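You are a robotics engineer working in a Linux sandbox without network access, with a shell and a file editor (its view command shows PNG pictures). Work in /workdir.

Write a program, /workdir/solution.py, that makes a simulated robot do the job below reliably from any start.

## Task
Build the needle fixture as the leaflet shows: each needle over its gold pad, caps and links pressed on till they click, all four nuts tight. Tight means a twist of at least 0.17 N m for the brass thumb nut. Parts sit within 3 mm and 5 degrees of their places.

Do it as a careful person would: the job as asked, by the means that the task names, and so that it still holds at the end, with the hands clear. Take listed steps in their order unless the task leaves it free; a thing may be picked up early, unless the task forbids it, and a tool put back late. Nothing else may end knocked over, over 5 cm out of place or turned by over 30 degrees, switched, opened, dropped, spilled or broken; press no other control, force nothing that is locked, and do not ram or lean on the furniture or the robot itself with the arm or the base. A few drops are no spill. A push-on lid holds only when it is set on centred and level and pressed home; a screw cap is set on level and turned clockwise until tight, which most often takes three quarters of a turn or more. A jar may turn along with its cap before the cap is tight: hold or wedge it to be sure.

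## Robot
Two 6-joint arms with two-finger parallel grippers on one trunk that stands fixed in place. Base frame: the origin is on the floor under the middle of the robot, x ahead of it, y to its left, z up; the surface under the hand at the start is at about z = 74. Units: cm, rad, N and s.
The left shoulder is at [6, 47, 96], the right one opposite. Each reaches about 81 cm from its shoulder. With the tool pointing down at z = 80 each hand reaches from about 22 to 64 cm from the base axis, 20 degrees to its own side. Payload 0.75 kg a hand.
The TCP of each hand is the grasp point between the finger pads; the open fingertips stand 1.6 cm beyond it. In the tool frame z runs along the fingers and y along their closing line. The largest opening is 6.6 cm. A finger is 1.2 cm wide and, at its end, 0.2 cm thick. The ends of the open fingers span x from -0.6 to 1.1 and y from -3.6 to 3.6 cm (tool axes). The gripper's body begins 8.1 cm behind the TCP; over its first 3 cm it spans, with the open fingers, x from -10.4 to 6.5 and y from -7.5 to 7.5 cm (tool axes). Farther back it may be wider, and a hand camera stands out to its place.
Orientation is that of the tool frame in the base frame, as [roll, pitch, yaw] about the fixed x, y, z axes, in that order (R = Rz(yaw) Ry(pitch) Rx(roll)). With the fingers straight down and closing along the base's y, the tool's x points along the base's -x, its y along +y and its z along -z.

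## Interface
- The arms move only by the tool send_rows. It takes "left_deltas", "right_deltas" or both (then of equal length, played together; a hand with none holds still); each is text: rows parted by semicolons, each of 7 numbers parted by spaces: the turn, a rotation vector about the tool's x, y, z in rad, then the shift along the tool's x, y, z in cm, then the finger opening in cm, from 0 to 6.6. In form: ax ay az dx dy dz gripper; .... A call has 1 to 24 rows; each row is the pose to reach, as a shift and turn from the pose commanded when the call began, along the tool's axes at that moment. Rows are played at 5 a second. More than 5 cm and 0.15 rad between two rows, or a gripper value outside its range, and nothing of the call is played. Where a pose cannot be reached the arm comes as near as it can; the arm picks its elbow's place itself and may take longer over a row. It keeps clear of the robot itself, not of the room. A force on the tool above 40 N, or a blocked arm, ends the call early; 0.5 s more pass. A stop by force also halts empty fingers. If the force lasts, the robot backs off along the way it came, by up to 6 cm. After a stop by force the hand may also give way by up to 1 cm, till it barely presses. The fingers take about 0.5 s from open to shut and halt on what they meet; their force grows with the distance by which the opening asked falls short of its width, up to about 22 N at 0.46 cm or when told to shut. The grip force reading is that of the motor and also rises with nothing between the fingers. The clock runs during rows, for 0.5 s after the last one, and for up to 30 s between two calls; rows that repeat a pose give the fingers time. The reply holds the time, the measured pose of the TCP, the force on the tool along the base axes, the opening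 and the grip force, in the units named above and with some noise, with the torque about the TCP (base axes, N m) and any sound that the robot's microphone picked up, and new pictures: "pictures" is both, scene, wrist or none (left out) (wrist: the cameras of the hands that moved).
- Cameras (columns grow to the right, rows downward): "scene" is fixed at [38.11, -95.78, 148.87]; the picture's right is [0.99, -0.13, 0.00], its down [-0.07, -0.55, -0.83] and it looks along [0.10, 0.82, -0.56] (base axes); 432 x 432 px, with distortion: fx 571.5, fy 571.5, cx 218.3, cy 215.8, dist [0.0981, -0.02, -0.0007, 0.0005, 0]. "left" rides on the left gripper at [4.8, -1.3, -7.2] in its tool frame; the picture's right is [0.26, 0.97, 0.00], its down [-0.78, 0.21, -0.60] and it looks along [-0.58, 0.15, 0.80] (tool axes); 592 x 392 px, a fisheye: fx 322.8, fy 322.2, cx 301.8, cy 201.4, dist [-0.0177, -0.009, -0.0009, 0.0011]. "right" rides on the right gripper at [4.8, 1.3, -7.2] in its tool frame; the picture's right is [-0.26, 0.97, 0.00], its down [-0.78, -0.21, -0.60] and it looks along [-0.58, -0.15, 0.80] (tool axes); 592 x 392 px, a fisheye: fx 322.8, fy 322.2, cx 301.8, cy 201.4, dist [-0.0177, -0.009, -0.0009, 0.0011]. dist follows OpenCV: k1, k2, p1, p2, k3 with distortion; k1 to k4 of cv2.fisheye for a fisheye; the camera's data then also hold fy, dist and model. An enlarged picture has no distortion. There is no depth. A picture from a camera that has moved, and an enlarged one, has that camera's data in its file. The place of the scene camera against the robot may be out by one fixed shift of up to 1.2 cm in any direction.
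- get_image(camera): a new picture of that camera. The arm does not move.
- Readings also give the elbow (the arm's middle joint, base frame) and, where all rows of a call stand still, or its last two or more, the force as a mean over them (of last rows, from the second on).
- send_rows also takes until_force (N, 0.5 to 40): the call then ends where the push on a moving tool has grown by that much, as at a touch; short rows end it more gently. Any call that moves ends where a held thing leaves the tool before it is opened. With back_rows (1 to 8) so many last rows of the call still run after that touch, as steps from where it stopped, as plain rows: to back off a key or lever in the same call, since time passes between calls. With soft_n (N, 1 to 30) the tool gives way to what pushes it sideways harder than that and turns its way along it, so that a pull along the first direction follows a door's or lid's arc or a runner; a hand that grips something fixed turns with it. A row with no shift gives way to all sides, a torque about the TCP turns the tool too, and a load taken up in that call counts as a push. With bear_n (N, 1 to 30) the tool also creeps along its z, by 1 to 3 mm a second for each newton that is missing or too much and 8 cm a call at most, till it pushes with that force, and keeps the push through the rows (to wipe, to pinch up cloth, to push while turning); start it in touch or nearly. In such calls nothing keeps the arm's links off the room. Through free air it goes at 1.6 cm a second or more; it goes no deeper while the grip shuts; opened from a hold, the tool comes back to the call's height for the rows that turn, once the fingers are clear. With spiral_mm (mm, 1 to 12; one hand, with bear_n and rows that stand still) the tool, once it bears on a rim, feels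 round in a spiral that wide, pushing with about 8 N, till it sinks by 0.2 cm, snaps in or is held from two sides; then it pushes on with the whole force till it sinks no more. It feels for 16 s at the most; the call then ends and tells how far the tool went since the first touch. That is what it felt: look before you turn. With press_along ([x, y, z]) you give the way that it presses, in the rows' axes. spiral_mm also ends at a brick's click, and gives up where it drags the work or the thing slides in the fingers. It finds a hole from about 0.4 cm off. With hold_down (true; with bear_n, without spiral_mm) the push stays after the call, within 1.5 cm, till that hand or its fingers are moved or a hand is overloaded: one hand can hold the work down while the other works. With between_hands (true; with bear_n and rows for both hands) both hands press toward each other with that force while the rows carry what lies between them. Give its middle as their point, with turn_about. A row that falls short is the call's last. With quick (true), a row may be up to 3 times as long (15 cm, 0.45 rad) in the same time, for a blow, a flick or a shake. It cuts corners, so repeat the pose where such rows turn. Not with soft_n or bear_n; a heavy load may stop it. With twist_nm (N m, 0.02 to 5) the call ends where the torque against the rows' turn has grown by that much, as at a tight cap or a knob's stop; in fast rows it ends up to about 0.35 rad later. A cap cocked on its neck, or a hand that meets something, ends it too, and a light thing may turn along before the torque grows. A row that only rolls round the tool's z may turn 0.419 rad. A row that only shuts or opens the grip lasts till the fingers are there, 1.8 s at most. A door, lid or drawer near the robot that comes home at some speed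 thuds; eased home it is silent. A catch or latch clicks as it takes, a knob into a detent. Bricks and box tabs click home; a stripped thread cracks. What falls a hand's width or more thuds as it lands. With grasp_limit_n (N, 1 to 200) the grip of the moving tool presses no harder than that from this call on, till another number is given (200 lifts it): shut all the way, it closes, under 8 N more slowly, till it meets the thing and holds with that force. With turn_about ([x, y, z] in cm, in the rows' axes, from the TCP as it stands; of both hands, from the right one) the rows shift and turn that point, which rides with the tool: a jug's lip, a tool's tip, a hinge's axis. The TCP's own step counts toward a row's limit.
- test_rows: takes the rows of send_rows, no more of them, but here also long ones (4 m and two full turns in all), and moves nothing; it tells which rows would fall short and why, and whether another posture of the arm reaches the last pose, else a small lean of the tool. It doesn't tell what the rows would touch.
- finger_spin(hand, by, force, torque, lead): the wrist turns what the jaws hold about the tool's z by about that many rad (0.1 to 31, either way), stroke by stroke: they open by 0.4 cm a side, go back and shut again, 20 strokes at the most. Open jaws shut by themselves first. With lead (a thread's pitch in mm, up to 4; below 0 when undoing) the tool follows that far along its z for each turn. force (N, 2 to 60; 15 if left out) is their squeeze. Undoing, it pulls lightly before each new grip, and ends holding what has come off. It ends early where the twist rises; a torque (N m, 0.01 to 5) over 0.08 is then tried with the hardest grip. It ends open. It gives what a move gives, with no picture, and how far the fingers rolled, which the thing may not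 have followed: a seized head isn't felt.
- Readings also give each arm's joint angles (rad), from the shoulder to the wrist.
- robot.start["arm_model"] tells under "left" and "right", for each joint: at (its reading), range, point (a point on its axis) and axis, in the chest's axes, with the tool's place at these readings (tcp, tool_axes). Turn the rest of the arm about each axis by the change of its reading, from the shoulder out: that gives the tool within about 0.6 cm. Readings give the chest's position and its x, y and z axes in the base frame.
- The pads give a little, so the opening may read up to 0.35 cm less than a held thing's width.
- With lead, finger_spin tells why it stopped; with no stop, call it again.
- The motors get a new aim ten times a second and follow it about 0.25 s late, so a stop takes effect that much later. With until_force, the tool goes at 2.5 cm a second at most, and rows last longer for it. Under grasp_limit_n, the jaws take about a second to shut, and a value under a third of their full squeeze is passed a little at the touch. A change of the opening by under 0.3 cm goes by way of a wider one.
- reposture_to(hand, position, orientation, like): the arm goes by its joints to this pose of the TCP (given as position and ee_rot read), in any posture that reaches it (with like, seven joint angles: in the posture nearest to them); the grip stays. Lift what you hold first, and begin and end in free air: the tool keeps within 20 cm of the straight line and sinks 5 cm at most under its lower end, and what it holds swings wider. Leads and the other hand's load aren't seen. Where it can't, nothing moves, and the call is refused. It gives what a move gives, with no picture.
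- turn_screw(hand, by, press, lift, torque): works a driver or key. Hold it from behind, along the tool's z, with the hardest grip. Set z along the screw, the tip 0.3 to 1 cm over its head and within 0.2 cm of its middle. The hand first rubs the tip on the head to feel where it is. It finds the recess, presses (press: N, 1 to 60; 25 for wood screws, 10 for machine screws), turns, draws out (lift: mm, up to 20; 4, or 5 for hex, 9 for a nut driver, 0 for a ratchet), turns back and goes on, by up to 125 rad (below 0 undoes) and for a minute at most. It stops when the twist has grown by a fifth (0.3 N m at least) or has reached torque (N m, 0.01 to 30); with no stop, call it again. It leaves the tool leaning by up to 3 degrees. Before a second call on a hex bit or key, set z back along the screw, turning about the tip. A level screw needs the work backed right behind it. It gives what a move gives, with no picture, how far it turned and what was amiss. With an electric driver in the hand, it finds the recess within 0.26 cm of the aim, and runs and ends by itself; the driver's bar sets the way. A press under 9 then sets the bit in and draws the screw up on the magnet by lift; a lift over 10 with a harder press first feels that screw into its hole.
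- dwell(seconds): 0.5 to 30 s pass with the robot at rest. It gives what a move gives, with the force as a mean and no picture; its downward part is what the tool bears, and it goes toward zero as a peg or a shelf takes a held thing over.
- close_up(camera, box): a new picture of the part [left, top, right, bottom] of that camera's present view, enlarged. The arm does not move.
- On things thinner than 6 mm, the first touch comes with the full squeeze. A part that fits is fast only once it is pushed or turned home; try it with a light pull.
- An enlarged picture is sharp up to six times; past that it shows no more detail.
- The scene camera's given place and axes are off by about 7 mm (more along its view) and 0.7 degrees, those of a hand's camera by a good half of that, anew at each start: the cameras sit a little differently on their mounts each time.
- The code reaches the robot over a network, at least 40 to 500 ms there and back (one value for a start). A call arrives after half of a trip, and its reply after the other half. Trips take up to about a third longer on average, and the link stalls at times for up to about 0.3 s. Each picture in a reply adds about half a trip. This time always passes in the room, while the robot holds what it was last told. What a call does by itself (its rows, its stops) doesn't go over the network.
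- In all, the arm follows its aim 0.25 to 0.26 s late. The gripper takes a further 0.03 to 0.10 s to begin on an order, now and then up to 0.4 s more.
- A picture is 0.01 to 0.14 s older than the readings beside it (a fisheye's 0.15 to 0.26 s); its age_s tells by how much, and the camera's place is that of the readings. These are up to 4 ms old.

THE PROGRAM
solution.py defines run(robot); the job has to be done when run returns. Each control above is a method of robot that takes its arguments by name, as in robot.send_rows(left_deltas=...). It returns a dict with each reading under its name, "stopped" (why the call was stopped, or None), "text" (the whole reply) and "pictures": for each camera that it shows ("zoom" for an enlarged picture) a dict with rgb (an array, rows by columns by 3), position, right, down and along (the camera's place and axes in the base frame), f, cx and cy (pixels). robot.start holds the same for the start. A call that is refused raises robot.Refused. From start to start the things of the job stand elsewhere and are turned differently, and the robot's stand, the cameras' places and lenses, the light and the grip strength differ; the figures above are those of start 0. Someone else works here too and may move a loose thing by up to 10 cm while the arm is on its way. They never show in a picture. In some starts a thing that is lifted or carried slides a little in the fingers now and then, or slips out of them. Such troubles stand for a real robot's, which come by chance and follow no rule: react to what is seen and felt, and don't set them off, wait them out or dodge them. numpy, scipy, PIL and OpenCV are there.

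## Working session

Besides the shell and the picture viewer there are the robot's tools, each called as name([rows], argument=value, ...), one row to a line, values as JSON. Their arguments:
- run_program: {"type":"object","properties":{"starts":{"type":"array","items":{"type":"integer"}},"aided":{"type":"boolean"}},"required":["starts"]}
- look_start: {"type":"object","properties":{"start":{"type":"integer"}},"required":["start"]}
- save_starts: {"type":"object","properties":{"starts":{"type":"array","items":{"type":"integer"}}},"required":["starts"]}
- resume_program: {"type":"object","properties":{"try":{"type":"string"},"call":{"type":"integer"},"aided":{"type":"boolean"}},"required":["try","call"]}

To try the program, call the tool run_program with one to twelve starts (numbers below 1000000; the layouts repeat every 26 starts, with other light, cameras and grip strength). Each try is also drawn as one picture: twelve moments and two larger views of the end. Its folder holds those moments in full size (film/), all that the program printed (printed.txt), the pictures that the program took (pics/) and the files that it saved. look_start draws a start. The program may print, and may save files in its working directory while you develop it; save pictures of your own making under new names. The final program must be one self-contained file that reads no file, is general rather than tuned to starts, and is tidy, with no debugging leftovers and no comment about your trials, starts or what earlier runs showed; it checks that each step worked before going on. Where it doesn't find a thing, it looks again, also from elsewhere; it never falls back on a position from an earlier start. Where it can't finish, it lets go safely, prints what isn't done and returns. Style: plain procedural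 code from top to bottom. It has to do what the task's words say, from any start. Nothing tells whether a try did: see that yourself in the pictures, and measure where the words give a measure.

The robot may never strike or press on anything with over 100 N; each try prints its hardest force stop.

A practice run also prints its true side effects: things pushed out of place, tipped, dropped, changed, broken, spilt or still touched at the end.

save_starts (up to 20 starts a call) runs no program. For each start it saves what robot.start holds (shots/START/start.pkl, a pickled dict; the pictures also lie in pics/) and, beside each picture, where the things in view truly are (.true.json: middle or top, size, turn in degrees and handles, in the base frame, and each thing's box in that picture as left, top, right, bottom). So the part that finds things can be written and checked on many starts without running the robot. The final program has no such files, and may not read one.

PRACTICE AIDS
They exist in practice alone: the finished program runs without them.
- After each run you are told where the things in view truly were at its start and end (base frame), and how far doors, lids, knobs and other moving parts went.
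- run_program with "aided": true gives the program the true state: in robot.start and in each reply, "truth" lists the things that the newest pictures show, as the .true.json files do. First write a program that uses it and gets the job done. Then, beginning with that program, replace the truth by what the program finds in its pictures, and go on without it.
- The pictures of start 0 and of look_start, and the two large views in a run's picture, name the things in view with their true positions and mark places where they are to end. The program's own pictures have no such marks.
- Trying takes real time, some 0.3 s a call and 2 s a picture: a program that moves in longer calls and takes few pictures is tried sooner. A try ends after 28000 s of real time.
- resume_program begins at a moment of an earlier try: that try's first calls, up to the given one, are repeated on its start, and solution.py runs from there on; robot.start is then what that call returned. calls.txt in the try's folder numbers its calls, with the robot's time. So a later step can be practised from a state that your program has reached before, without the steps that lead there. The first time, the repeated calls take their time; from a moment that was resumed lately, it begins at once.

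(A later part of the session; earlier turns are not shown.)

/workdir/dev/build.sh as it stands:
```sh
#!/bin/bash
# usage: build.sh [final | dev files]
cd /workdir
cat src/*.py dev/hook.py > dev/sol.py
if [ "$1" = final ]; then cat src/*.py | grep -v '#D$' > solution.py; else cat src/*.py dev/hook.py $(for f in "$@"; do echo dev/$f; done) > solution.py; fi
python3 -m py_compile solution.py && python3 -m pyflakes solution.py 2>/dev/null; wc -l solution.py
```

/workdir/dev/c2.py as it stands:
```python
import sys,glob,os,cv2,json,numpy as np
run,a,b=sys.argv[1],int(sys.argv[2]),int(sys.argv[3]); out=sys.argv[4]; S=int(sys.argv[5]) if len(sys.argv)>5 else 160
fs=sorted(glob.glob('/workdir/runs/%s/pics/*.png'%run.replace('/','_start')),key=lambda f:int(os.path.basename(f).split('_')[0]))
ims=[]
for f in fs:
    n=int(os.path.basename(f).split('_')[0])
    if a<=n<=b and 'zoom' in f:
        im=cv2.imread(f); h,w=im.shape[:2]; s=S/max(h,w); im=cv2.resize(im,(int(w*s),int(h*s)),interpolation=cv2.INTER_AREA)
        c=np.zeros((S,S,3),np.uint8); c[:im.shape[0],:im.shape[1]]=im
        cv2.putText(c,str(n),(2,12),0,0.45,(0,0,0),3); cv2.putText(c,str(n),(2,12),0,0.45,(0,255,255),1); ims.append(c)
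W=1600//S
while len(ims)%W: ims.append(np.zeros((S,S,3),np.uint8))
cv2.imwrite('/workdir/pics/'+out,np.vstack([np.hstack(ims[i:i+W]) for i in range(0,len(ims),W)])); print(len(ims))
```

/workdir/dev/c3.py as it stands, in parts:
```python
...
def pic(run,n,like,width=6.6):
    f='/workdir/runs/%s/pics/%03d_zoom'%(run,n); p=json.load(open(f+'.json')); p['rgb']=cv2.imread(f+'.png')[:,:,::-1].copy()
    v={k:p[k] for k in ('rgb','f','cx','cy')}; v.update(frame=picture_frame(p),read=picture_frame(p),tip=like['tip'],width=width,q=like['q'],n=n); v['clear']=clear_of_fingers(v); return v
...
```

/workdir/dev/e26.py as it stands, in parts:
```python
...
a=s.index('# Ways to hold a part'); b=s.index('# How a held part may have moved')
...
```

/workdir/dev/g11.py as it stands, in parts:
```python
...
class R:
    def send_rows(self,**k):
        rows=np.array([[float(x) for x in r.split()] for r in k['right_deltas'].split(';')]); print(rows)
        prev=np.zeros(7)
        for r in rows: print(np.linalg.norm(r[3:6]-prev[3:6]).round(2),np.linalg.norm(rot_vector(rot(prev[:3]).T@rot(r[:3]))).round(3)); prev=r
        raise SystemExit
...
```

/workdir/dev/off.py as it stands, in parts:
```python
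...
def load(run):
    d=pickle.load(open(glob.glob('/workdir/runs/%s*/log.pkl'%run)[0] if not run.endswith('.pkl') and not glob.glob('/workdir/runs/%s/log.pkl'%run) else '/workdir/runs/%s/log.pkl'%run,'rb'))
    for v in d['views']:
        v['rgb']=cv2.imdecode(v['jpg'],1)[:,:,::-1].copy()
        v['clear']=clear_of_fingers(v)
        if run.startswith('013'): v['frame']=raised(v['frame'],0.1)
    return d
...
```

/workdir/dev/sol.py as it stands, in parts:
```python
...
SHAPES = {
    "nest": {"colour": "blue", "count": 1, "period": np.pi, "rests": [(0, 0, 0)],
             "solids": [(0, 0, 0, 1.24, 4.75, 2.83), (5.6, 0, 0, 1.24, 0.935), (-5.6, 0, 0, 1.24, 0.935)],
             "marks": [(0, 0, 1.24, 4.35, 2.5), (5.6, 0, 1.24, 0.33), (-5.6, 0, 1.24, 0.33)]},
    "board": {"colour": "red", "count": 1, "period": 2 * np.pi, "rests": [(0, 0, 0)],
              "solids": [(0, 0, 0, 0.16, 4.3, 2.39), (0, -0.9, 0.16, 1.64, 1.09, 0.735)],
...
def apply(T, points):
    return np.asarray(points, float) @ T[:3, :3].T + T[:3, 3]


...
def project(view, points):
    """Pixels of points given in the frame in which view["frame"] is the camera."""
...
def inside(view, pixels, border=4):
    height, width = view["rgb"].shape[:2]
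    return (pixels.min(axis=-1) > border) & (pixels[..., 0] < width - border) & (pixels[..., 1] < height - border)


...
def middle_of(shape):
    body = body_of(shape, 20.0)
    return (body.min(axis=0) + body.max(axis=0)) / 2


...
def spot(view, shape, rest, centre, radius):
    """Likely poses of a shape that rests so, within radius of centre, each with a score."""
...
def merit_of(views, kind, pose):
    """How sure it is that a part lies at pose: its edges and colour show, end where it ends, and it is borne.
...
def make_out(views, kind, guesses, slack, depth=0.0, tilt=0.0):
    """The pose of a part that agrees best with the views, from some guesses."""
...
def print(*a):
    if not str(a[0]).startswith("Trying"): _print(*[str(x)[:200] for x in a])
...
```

View /workdir/pics/a.png

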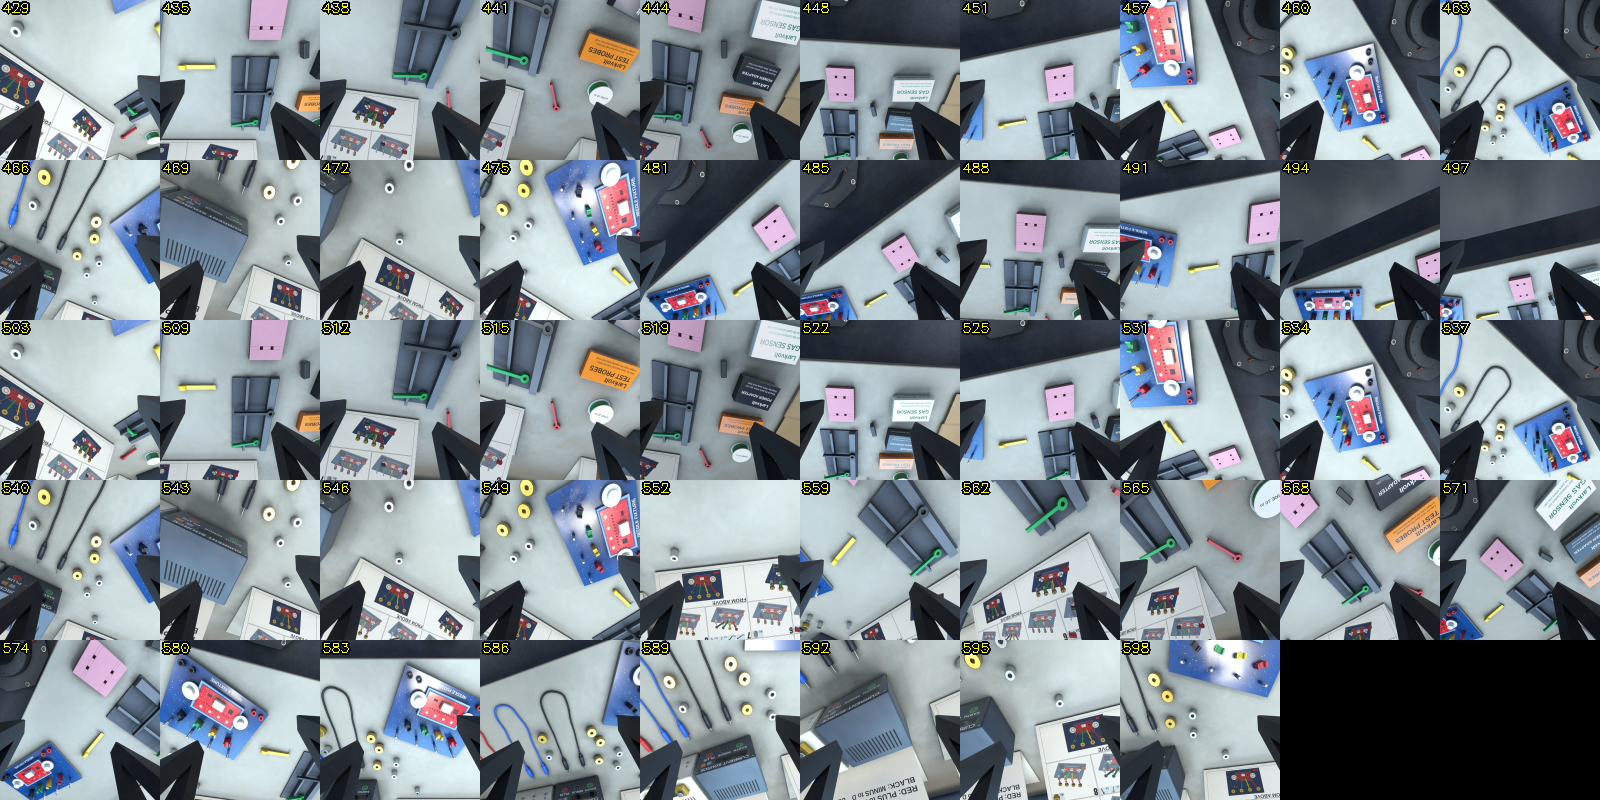

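View /workdir/pics/b.png

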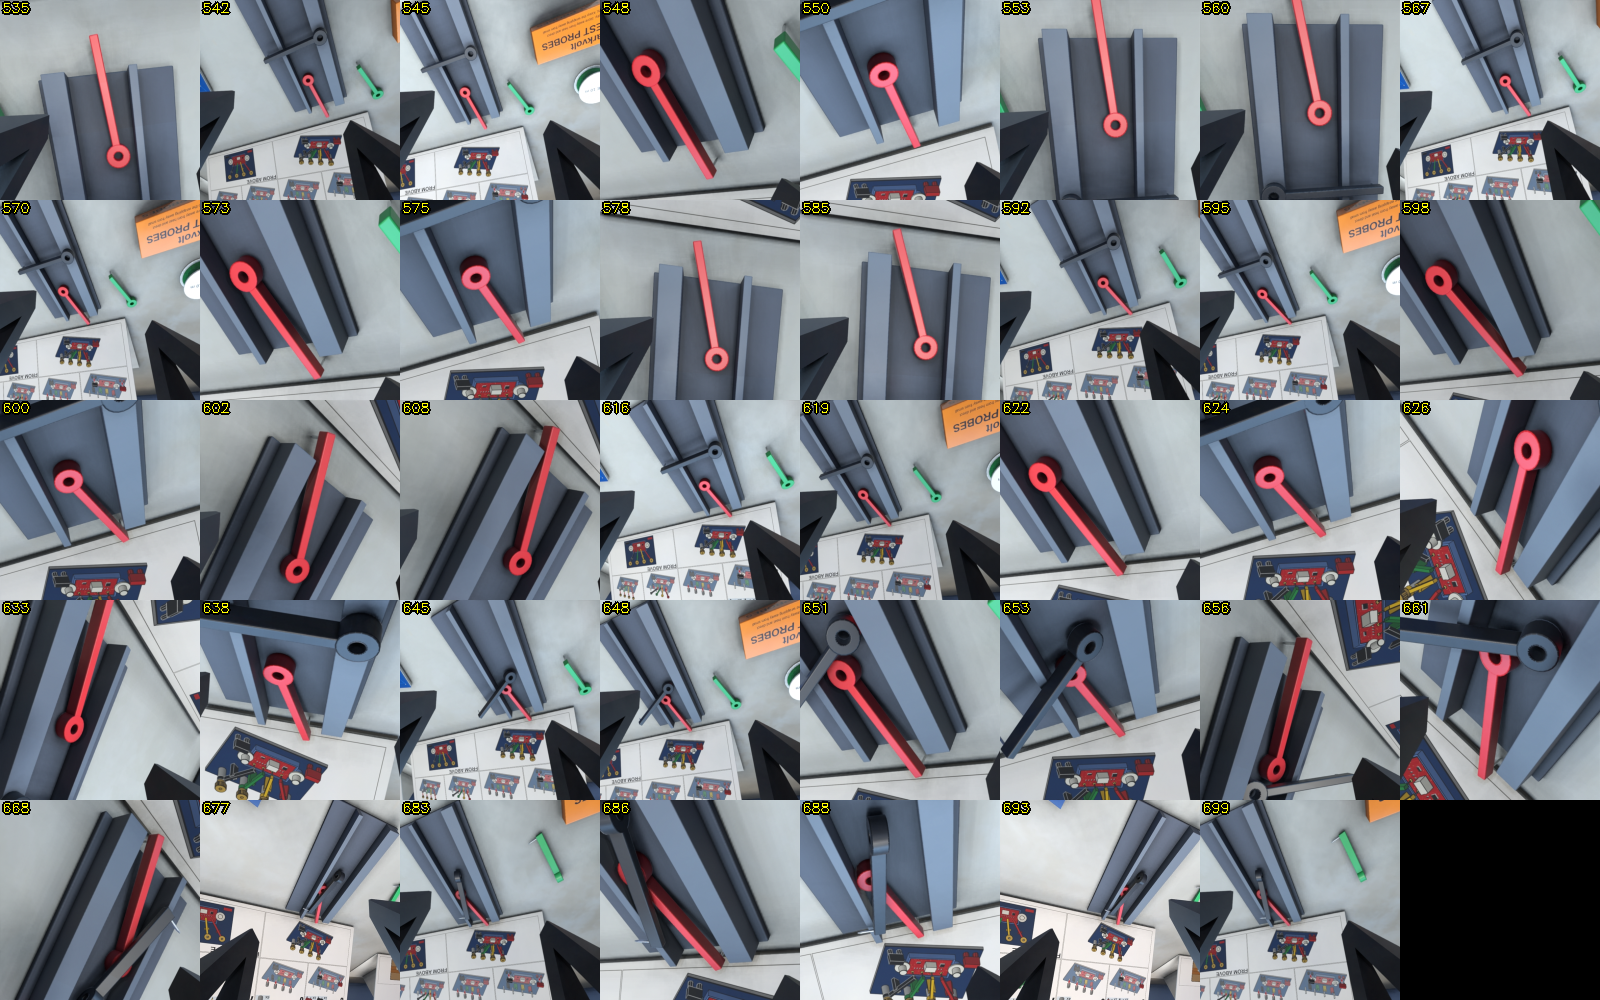

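```bash
cd /workdir; python3 dev/c2.py 033/138 30 425 a.png 123; ls runs | grep -E "start(12|38|116|8|34|60|112)$"; for r in $(ls -d runs/0[23]*start{12,38,116} 2>/dev/null); do echo $r; grep -A6 "take red arm" $r/notes.txt 2>/dev/null | cut -c1-140 | head -40; done
```

```text
91
008_start12
009_start12
014_start8
020_start12
021_start8
022_start8
023_start8
024_start12
024_start34
026_start38
026_start60
031_start112
031_start116
runs/020_start12
runs/024_start12
 512 1863 take red arm left [62.   6.5 74.8] lean 22 x 0.0 w 1.79 span 1.79 cost 0.0
 518 1880   seen #128 0.89 [-0.01 -0.07 -0.03] [-0.3 -0.  -0.1]
 518 1880     blotch 0.04 up 0.96
 521 1886   at grip [-0.63  0.29  0.66]
 522 1888 TROUBLE the fingers didn't get hold of the red arm 
 522 1888 direct red arm inf
 522 1890 relay cost 10.0
 522 1890 take red arm left [62.   6.4 74.8] lean 31 x 0.0 w 1.79 span 1.79 cost 0.0
 524 1896   seen #129 0.94 [-0.02 -0.18 -0.02] [-0.3  0.   1.5]
 524 1896     blotch 0.04 up 0.95
 527 1902   at grip [-0.91  0.22  0.63]
 528 1904 TROUBLE the fingers didn't get hold of the red arm 
 528 1904 search red arm 2
 535 1925     blotch 0.04 up 0.80
--
 539 1939 take red arm left [62.1  6.1 74.8] lean 30 x 0.0 w 1.79 span 1.79 cost 0.0
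 542 1950   seen #136 0.92 [ 0.04 -0.08 -0.04] [-0.3 -0.1 -0.1]
 542 1951     blotch 0.04 up 0.95
 545 1956   at grip [-1.13 -0.53  1.25]
 546 1958 TROUBLE the fingers didn't get hold of the red arm 
 546 1958 direct red arm inf
 546 1959 relay cost 17.4
 546 1959 take red arm left [62.1  6.  74.8] lean 26 x 2.0 w 0.57 span 0.72 cost 12.0
 548 1966   seen #137 0.80 [ 0.61 -0.26 -0.01] [0.2 0.2 3.8]
 548 1966     blotch 0.02 up 0.92
 551 1971   at grip [-0.03 -0.15  0.22]
 552 1973   shut 0.49 of 0.57
 553 1976 put red arm [41.8 -2.  74.1] lean 9 cost 1.6
 555 1983   in hand #138 [0.88 0.8  0.73 0.79] w 0.49 [ 0.03  0.02 -0.07  0.   -0.2   0.  ]
--
 558 1992 take red arm right [45.3 -3.3 74.6] lean 9 x 0.0 w 1.79 span 1.79 cost 0.0
 565 2010   seen #139 0.83 [ 0.16 -0.03 -0.02] [-0.2 -0.1  0.9]
 565 2010     blotch 0.12 up 0.99
 568 2015   at grip [-0.02  0.09  0.11]
 569 2017   shut 1.57 of 1.79
 573 2032   dots #140 26 [ 0.04 -0.03  0.02] [0.1 0.1 0. ]
 573 2033   in hand #140 [0.81 0.74 0.74 0.67] w 1.57 [-0.03  0.01  0.07 -0.   -0.3   1.4 ]
runs/026_start38
runs/031_start116
 530 2067 take red arm left [62.1  6.5 74.8] lean 22 x 0.0 w 1.79 span 1.79 cost 0.0
 536 2080   seen #132 0.92 [ 0.04 -0.04 -0.01] [ 0.2 -0.1  0. ]
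 536 2080     blotch 0.03 up 0.98
 539 2086   at grip [-0.91 -0.04  1.02]
 540 2087 TROUBLE the fingers didn't get hold of the red arm 
 540 2088 direct red arm inf
 540 2089 relay cost 10.6
 540 2089 take red arm left [62.1  6.5 74.7] lean 22 x 0.0 w 1.79 span 1.79 cost 0.0
 542 2094   seen #133 0.97 [ 0.63 -0.34 -0.02] [-0.4 -0.1  4.2]
 545 2099   at grip [-0.96 -0.66  1.27]
 546 2101 TROUBLE the fingers didn't get hold of the red arm 
 546 2101 search red arm 2
 553 2118     blotch 0.03 up 0.79
 553 2118     blotch 0.03 up 0.82
--
 557 2132 take red arm left [63.1  6.  74.8] lean 31 x 0.0 w 1.79 span 1.79 cost 0.0
 560 2142   seen #140 0.98 [ 0.07 -0.06 -0.02] [-0.3 -0.1 -0. ]
 560 2142     blotch 0.04 up 0.95
 563 2147   at grip [-1.08 -0.67  1.11]
 564 2149 TROUBLE the fingers didn't get hold of the red arm 
 564 2149 direct red arm inf
 564 2150 relay cost 16.6
 564 2150 take red arm left [63.2  5.9 74.8] lean 28 x 2.0 w 0.57 span 0.72 cost 12.8
 566 2156   seen #141 0.92 [ 0.33 -0.1   0.01] [0.2 0.1 2.1]
 566 2156     blotch 0.02 up 0.93
 569 2162   at grip [-0.1  -0.02  0.05]
 570 2164   shut 0.49 of 0.57
 571 2167 put red arm [41.4 -2.3 74.1] lean 9 cost 1.7
 573 2174   in hand #142 [0.79 0.75 0.75 0.66] w 0.49 [-0.    0.04  0.03  0.   -0.1   0.  ]
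--
 576 2181 take red arm right [45.1 -3.1 74.6] lean 9 x 0.0 w 1.79 span 1.79 cost 0.0
 583 2198   seen #143 0.96 [0.01 0.15 0.  ] [-0.3  0.2  0.7]
 583 2198     blotch 0.07 up 0.99
 586 2204   at grip [-0.15 -0.04  0.04]
 587 2207   shut 1.58 of 1.79
 591 2220   dots #144 26 [ 0.03 -0.1  -0.  ] [0. 0. 0.]
 591 2221   in hand #144 [0.77 0.72 0.74 0.63] w 1.58 [-0.33 -0.02  0.05  0.   -0.3  -0.5 ]
```

View /workdir/pics/a.png

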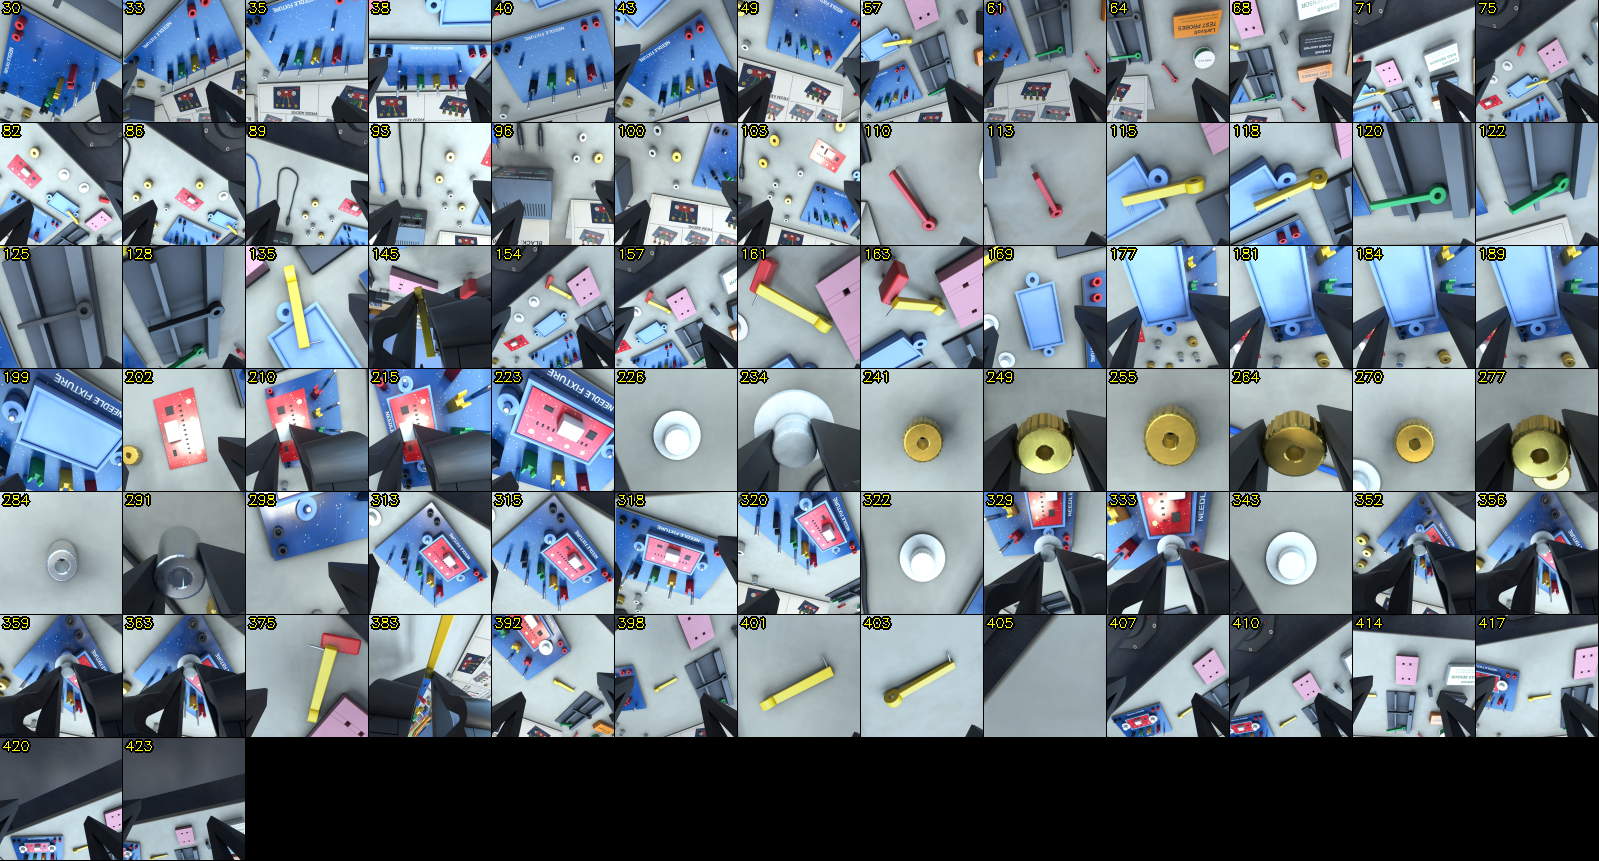

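```bash
cd /workdir; python3 - <<'E'
import cv2,numpy as np
ims=[cv2.resize(cv2.imread('runs/033_start138/pics/%03d_zoom.png'%n),(390,390)) for n in (75,145,154,161,163,375,383,405)]
cv2.imwrite('pics/a.png',np.vstack([np.hstack(ims[:4]),np.hstack(ims[4:])]))
E
cat src/80_drag.py | sed -n 1,150p; grep -h -A2 " put .* arm " runs/031*/notes.txt runs/030*/notes.txt | grep " put " | awk '{print $(NF-2), $NF}' | sort -n | tr '\n' ';'
```

```text
# ---------------------------------------------------------------- bringing the base into reach

def upright_reach(arm, toward):
    """How far from its shoulder the arm can turn a nut."""
    heading, radii = heading_to(arm, toward), np.arange(45, 65, 0.1)
    tips = np.tile(hand_frame((0, 0, PLATE_TOP + 4.3), heading), (len(radii), 1, 1))
    tips[:, :2, 3] = arm["points"][1, :2] + radii[:, None] * [np.cos(heading), np.sin(heading)]
    return radii[margin_of(arm, rough_joints(arm, tips)) > 0.06].max()


def out_of_reach(bench, plate):
    """By how much the worst of the base's places lies beyond the better arm's reach."""
    places = apply(plate, [(*at, 0) for at in STUDS + PINS + SOCKETS])[:, :2]
    beyond = [np.linalg.norm(places - arm["points"][1, :2], axis=1) - arm["reach"] for arm in bench["arms"]]
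    return np.min(beyond, axis=0).max()


def fits_from_afar(bench):
    """Whether the next part is one of the two wide ones, and a leaning hand can lay it on the base as that stands."""
    step = STEPS[len(bench["fitted"])]
    return step[0] in WIDE and any(fitting_costs(bench, arm, step, bench["plate"]).min() < 7 for arm in bench["arms"])


def dragged(plate, handle, shift):
    """The base's frame once a point of it is drawn on by a small shift; the rest trails behind."""
    at = apply(plate, handle)
    lever = (at - plate[:3, 3]) / np.linalg.norm(handle)
    return frame(at + shift, rot_z(np.cross(lever, shift)[2] / 18)) @ frame(-at) @ plate


def swept_by(plates):
    swept = np.zeros(MAP_SIZE, np.uint8)
    for plate in plates:
        cv2.fillConvexPoly(swept, np.transpose(cells_of(plate_corners(plate))[::-1]).astype(np.int32), 1)
    return swept > 0


def handle_for(bench, arm):
    """The frame and the grips of the corner socket on the arm's side, or of the link once that covers it."""
    for part in bench["fitted"]:
        if "link" in part["kind"] and part["goal"][1, 3] * arm["sign"] > 0:
            return part["goal"], grips_for(part["kind"])
    return flat_frame(*SOCKETS[0 if arm["sign"] > 0 else -1], 0), grips_for("socket")


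def room_round(bench, handle, parts):
    """The obstacles round a handle, without the handle itself."""
    base = {"solids": [solid for solid in BASE["solids"] if solid[:2] != tuple(handle[:2, 3])]}
    others = [part for part in bench["fitted"] if part["goal"] is not handle]
    fitted = on_base(dict(bench, fitted=others), bench["plate"])[1:]
    return obstacles([(base, bench["plate"])] + fitted + shapes_of(parts), bench["clutter"])


def pull_costs(arm, handle, grips, plates, layers):
    """For each grip its cost, least with a finger behind the handle, and through how many of the frames it can pull."""
    tips = np.tile(plates[0] @ handle @ grips["frame"], (len(plates), 1, 1, 1))
    shifts = ((np.array(plates) - plates[0]) @ handle)[:, :3, 3]
    tips[..., :3, 3] += shifts[:, None]
    counts = np.cumprod(margin_of(arm, rough_joints(arm, tips)) > 0.03, axis=0).sum(axis=0)
    across = 1 - np.abs(tips[0, :, :3, 1] @ shifts[1])
    costs = hand_costs(arm, tips[0], grips, layers) + grips["cost"] + 5 * across + 2 * (counts < len(plates))
    return np.where(counts >= min(6, len(plates)), costs, np.inf), counts


def plan_drag(bench):
    """The best straight pull on a corner of the base: its cost, the arm and the base's frames on the way."""
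    passable = bench["free"].astype(np.uint8)
    passable[max(0, bench["front edge"] - int(3.0 / CELL)):bench["front edge"]] = 1
    room = cv2.distanceTransform(passable, cv2.DIST_L2, 5) * CELL
    footprints = [heights(shapes_of([part])) > 0 for part in bench["parts"]]
    ways = [(np.inf, None, None)]
    for arm in bench["arms"]:
        handle, grips = handle_for(bench, arm)
        layers = room_round(bench, handle, [])
        for angle in np.radians(np.arange(-10, 100, 4)):
            plates, way = [bench["plate"]], np.array([-np.cos(angle), arm["sign"] * np.sin(angle), 0])
            while len(plates) < 36 and out_of_reach(bench, plates[-1]) > -1.2:
                plates.append(dragged(plates[-1], handle[:3, 3], way))
            effort = pull_costs(arm, handle, grips, plates, layers)[0].min()
            while out_of_reach(bench, plates[-1]) < -0.3:
                fresh = swept_by(plates) & ~swept_by(plates[:1])
                near = widened(fresh, 1.0) > 0
                turn = abs(yaw_of(inv(bench["first plate"]) @ plates[-1]))
                cost = (effort + 0.15 * len(plates) + 4 * max(0.0, 1.2 + out_of_reach(bench, plates[-1]))
                        + 40 * max(0.0, turn - 0.35) + sum((near & footprint).any() for footprint in footprints)
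                        + 5 * max(0.0, 1.5 - room[fresh].min()) + 3 * CELL ** 2 * (room[fresh] == 0).sum())
                ways.append((cost, arm, plates))
                plates = plates[:-1]
    return min(ways, key=lambda way: way[0])


def find_base(robot, bench, arm, guess):
    """Finds the base anew, near guess first."""
    TAG[0] = "base"  #D
    call_on(robot, bench, arm)
    places = guess, AHEAD, AHEAD - [0, 16, 0], AHEAD + [0, 16, 0]
    if not any(locate_base(robot, bench, arm, place) for place in places):
        raise LookupError("the base is not to be found")
    bench.update({"planned plate": bench["plate"], "base lost": False})


def bring_base(robot, bench):
    """Clears one part out of the base's way or, once the way is clear, draws the base into reach."""
    cost, arm, plates = plan_drag(bench)
    if not np.isfinite(cost):
        raise LookupError("the base can't be brought into reach")
    bench["planned plate"], bench["reserved"] = plates[-1], widened(swept_by(plates), 1.0) > 0
    in_way = [part for part in bench["parts"] if (bench["reserved"] & (heights(shapes_of([part])) > 0)).any()]
    note("drag plan %.1f" % cost, arm["side"], len(plates), plates[-1][:2, 3].round(1), "%.0f" % np.degrees(yaw_of(plates[-1])), [part["kind"] for part in in_way])  #D
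    if in_way:
        relay(robot, bench, max(in_way, key=lambda part: radius_of(SHAPES[part["kind"]])))
        return
    TAG[0] = "drag"  #D
    handle, grips = handle_for(bench, arm)
    costs, counts = pull_costs(arm, handle, grips, plates, room_round(bench, handle, bench["parts"]))
    if not np.isfinite(costs.min()):
        corner = (plates[0] @ handle)[:3, 3]
        relay(robot, bench, min(bench["parts"], key=lambda part: np.linalg.norm(place_of(part) - corner)))
        return
    grip, plates = grips[costs.argmin()], plates[:counts[costs.argmin()]]
    note("  pull", len(plates), "cost %.1f" % costs.min(), "lean %.0f" % np.degrees(np.pi - lean_of(grip["frame"])), "along %.2f" % abs((plates[0] @ handle @ grip["frame"])[:3, 1] @ ((plates[1] - plates[0]) @ handle)[:3, 3]))  #D
    call_on(robot, bench, arm)
    move_over(robot, arm, vantage(arm, plates[0] @ handle @ grip["frame"], 8.0, 0.0), OPEN)
    _, seen = sight_base(robot, bench, arm, apply(plates[0], handle[:3, 3] * [0.6, 0.7, 0]))
    if np.linalg.norm(((seen - plates[0]) @ handle)[:3, 3]) > 1.5:
        return
    if not close_on(robot, arm, bench["plate"] @ handle @ grip["frame"], grip):
        raise RuntimeError("the fingers didn't get hold of the base")
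    end = shifted(true_tip(arm), ((plates[-1] - plates[0]) @ handle)[:3, 3] - [0, 0, 0.3])
    bench["base lost"] = True
    try:
        glide(robot, arm, shifted(blend(true_tip(arm), end, 0.1), [0, 0, -0.25]), 0.7)
        for lag in (0.0, 1.0):
            glide(robot, arm, shifted(end, lag * miss_of(arm, end) * [1, 1, 0]), 0.7)
            note("  dragged", miss_of(arm, end).round(2), st(arm))  #D
        glide(robot, arm, true_tip(arm))
    finally:
        bench["plate"] = shifted(plates[-1], -miss_of(arm, end) * [1, 1, 0])
        bench["reserved"] = np.zeros(MAP_SIZE, bool)
        let_go(robot, arm, grip["opening"])
    find_base(robot, bench, arm, bench["plate"][:3, 3])
    calibrate(robot, bench, arm, True, 3)
    note("base at", bench["plate"][:2, 3].round(1), "%.0f" % np.degrees(yaw_of(bench["plate"])), "out %.1f" % out_of_reach(bench, bench["plate"]))  #D
9 1.0;9 1.0;9 1.0;9 1.1;9 1.1;9 1.1;9 1.1;9 1.2;9 1.2;9 1.2;9 1.2;9 1.2;9 1.2;9 1.2;9 1.2;9 1.3;9 1.3;9 1.3;9 1.3;9 1.4;9 1.4;9 1.4;9 1.4;9 1.4;9 1.4;9 1.5;9 1.5;9 1.5;9 1.5;9 1.6;9 1.6;9 1.6;9 1.6;9 1.7;9 1.7;9 1.7;9 1.7;9 1.7;9 1.7;9 1.7;9 1.9;9 1.9;9 1.9;9 1.9;9 2.0;9 2.1;9 2.2;9 2.2;9 2.2;9 2.3;9 2.3;9 2.5;9 2.5;9 2.5;9 2.6;9 26.6;9 26.9;9 26.9;9 28.5;9 3.2;9 3.3;9 3.5;9 3.9;9 4.7;9 6.0;9 7.6;40 12.6;40 13.1;40 13.2;40 13.5;40 13.7;40 14.5;40 15.4;40 15.5;40 15.6;40 16.7;40 17.8;40 21.7;40 50.9;74 21.9;74 22.4;74 22.6;74 22.9;74 23.0;74 23.1;74 23.2;74 23.3;74 23.4;74 23.5;74 23.7;74 23.9;74 24.1;74 26.0;74 48.8;74 51.1;90 53.4;106 30.9;106 31.2;106 31.8;106 32.9;106 33.4;106 34.8;106 35.9;180 105.4;180 106.5;180 106.7;180 106.7;180 106.8;180 106.8;180 106.8;180 106.8;180 106.8;180 106.9;180 107.0;180 107.0;180 107.1;180 107.1;180 107.1;180 107.3;180 107.5;180 107.6;180 110.1;
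```

View /workdir/pics/a.png

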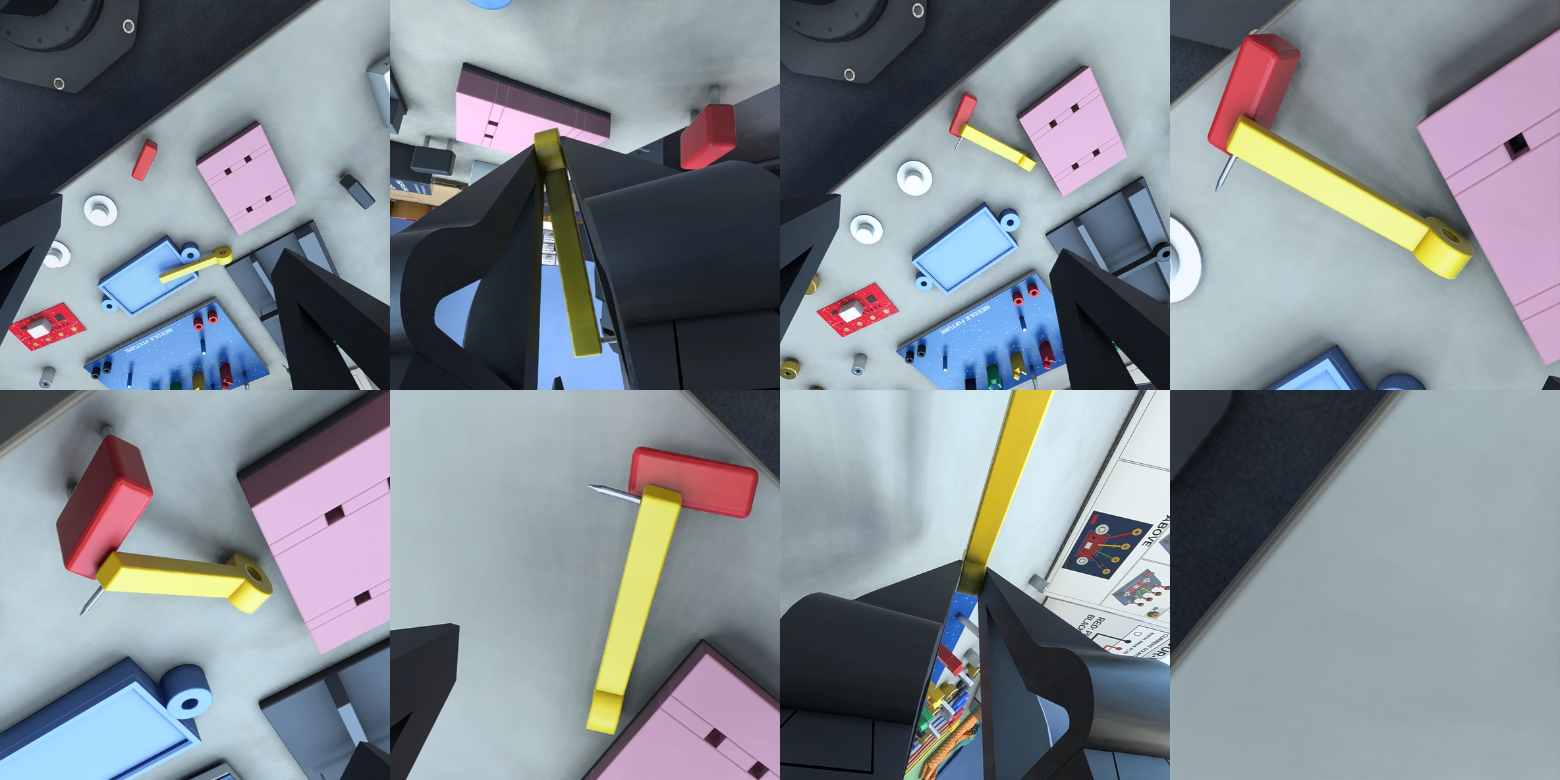

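```bash
cd /workdir; cp solution.py /tmp/solution_debug.py; dev/build.sh final >/dev/null; cp solution.py dev/final_033.py; rm -rf /tmp/src_033; cp -r src /tmp/src_033; cat > solution.py <<'E'
import numpy as np
def run(robot):
    def go(rows):
        r=robot.send_rows(right_deltas=";".join(" ".join("%.3f"%v for v in row) for row in rows),pictures="none")
        print(r["stopped"],'|',[l for l in r["text"].split("\n") if not l.startswith(("left","right_","chest","clock"))],r["right_position"],r["right_joint angles"])
    go([[0,0,0.14*i,0,0,0,6.6] for i in range(1,24)])
    go([[0,0,-0.14*i,0,0,0,6.6] for i in range(1,24)])
    go([[0,0,0,-3*i,1.5*i,0,6.6] for i in range(1,13)])
    go([[0,0,0,3*i,-1.5*i,0,6.6] for i in range(1,13)])
    go([[0,0,0.14*i,0,0,0,6.6] for i in range(1,14)])
    go([[0,0,0.14*i,0,0,0,6.6] for i in list(range(1,11))+list(range(9,-1,-1))])
E
```

```text
(no output)
```

run_program(starts=[0])

```text
start 0: the program ran to its end; ended at 22 s after 6 calls; force stops 0; side effects: none; picture: runs/034_start0/film.png
truly, at the start (base frame, cm): fixture base middle [55.5, -1.5, 76.5], turned -90.0 degrees; board nest middle [40.9, 4.7, 74.6], turned -87.0 degrees; red test board middle [40.1, -11.9, 74.8], turned -126.0 degrees; steel pillar middle [41.7, -26.0, 75.2], turned -49.0 degrees; red needle arm middle [57.5, 15.7, 75.9], turned -1.0 degrees; steel pillar middle [33.0, -15.9, 75.2], turned 176.0 degrees; yellow needle arm middle [51.3, 14.7, 75.9], turned -168.0 degrees; steel pillar middle [47.5, -27.9, 75.2], turned -116.0 degrees; green needle arm middle [64.0, 19.3, 75.9], turned -169.0 degrees; steel pillar middle [55.3, -17.3, 75.2], turned 155.0 degrees; black needle arm middle [33.3, 7.7, 74.5],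 turned -18.0 degrees; white retaining cap middle [33.0, -2.4, 74.8], turned -99.0 degrees; white retaining cap middle [50.0, -17.4, 74.8], turned -72.0 degrees; brass thumb nut middle [59.6, -24.0, 75.0], turned -5.0 degrees; brass thumb nut middle [39.8, -21.0, 75.0], turned -9.0 degrees; brass thumb nut middle [32.5, -20.9, 75.0], turned 22.0 degrees
truly, at the end (base frame, cm): fixture base middle [55.5, -1.5, 76.5], turned -90.0 degrees; board nest middle [40.9, 4.7, 74.6], turned -87.0 degrees; red test board middle [40.1, -11.9, 74.8], turned -126.0 degrees; steel pillar middle [41.7, -26.0, 75.2], turned -49.0 degrees; red needle arm middle [57.5, 15.7, 75.9], turned -1.0 degrees; steel pillar middle [33.0, -15.9, 75.2], turned 176.0 degrees; yellow needle arm middle [51.3, 14.7, 75.9], turned -168.0 degrees; steel pillar middle [47.5, -27.9, 75.2], turned -116.0 degrees; green needle arm middle [64.0, 19.3, 75.9], turned -169.0 degrees; steel pillar middle [55.3, -17.3, 75.2], turned 155.0 degrees; black needle arm middle [33.3, 7.7, 74.5], turned -18.0 degrees; white retaining cap middle [33.0, -2.4, 74.8], turned -99.0 degrees; white retaining cap middle [50.0, -17.4, 74.8], turned -72.0 degrees; brass thumb nut middle [59.6, -24.0, 75.0], turned -5.0 degrees; brass thumb nut middle [39.8, -21.0, 75.0], turned -9.0 degrees; brass thumb nut middle [32.5, -20.9, 75.0], turned 22.0 degrees
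None | ['right hand out of reach, approached as far as the arm can: row 16 (row 16: joint 6 at its end (1 is at the shoulder); short by 0.2 cm and 0.087 rad)', "right joints allow a turn about the tool's z of: [0.0, -6.109]"] [33.07, -12.34, 102.91] [0.906, 0.291, 0.0, 1.286, 0.003, 1.58, 3.039]
None | ["right joints allow a turn about the tool's z of: [3.142, -2.793]"] [33.15, -12.46, 102.99] [0.902, 0.291, 0.0, 1.283, 0.007, 1.587, -0.157]
None | ['right hand out of reach, approached as far as the arm can: row 4 (row 4: the arm is stretched; short by 1.8 cm and 0.0 rad)', "right joints allow a turn about the tool's z of: [2.967, -2.967]"] [33.62, -0.69, 103.09] [1.03, 0.89, 0.0, 0.241, 0.007, 2.025, -0.031]
None | ["right joints allow a turn about the tool's z of: [3.84, -2.094]"] [32.4, -41.07, 102.76] [0.216, -0.271, 0.0, 1.969, 0.007, 1.464, -0.846]
None | ["right joints allow a turn about the tool's z of: [1.92, -4.014]"] [31.86, -41.0, 102.94] [0.222, -0.29, 0.0, 1.979, 0.009, 1.471, 0.974]
None | ["right joints allow a turn about the tool's z of: [1.92, -4.014]"] [31.79, -40.98, 103.06] [0.225, -0.295, 0.0, 1.979, 0.007, 1.473, 0.983]
```

```bash
cd /workdir; dev/build.sh >/dev/null; python3 dev/c2.py 033/136 640 740 a.png 200; cd dev; cat > h2.py <<'E'
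from c3 import *
d=load('031_start114'); like=[v for v in d['views'] if v['tag']=='survey' and 'target' in v and v['side']=='right'][0]
sh=SHAPES['pillar']; ims=[]
for f in sorted(glob.glob('/workdir/runs/033_start136/pics/*_zoom.json')):
    n=int(os.path.basename(f).split('_')[0])
    if not 640<n<740: continue
    v=pic('033_start136',n,like); c=np.array([39.7,-21.4,75.0])
    if not inside(v,project(v,c)).all(): continue
    sp=sorted([(s,i,p) for i,r in enumerate(sh['rests']) for s,p in spot(v,sh,r,c,4)],key=lambda s:-s[0])[:3]
    out=[]
    for s,i,p in sp:
        pose=make_out([v],'pillar',[p],0.3,0.05,0.005); out.append((round(float(s),2),i,round(float(merit_of([v],'pillar',pose)),2),apply(pose,middle_of(sh)).round(1)))
    print(n,v['f'],out)
E
python3 h2.py
```

```text
32
646 1323.7 [(1.06, 0, 0.8, array([ 38.2, -24.6,  75.2])), (0.56, 1, 0.32, array([ 37.7, -24.7,  74.8])), (0.56, 1, 0.2, array([ 38.4, -23.1,  74.8]))]
658 532.6 [(0.59, 1, 0.22, array([ 37.4, -19.9,  74.8])), (0.58, 1, 0.14, array([ 37. , -20.8,  74.8])), (0.58, 1, 0.4, array([ 38.4, -20. ,  74.8]))]
661 532.8 [(0.65, 1, 0.27, array([ 36.6, -20. ,  74.8])), (0.58, 1, 0.38, array([ 37.4, -20.2,  74.8])), (0.56, 1, 0.34, array([ 37.4, -20.1,  74.8]))]
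671 533.2 [(0.63, 1, 0.37, array([ 39.1, -18.3,  74.8])), (0.57, 1, 0.24, array([ 38.9, -18.9,  74.8])), (0.53, 1, 0.29, array([ 38.9, -18.2,  74.8]))]
674 533.2 [(0.58, 1, 0.14, array([ 38. , -20.7,  74.8])), (0.55, 1, 0.14, array([ 38. , -20.7,  74.8])), (0.54, 1, 0.21, array([ 39.4, -20.3,  74.8]))]
677 532.8 [(0.67, 1, 0.24, array([ 35.4, -20.3,  74.8])), (0.59, 1, 0.36, array([ 36.7, -21.1,  74.8])), (0.53, 1, 0.24, array([ 37.5, -21.4,  74.8]))]
723 532.6 [(0.63, 1, 0.39, array([ 36.7, -20.8,  74.8])), (0.61, 1, 0.31, array([ 35.3, -20.1,  74.8])), (0.53, 1, 0.29, array([ 37.3, -21.3,  74.8]))]
726 533.0 [(0.6, 1, 0.23, array([ 37.2, -20.5,  74.8])), (0.56, 1, 0.22, array([ 37.4, -20.8,  74.8])), (0.55, 1, 0.22, array([ 37.4, -20.8,  74.8]))]
729 533.4 [(0.64, 1, 0.33, array([ 38.2, -18.7,  74.8])), (0.57, 1, 0.2, array([ 37.3, -18.8,  74.8])), (0.56, 1, 0.24, array([ 38.7, -19.3,  74.8]))]
```

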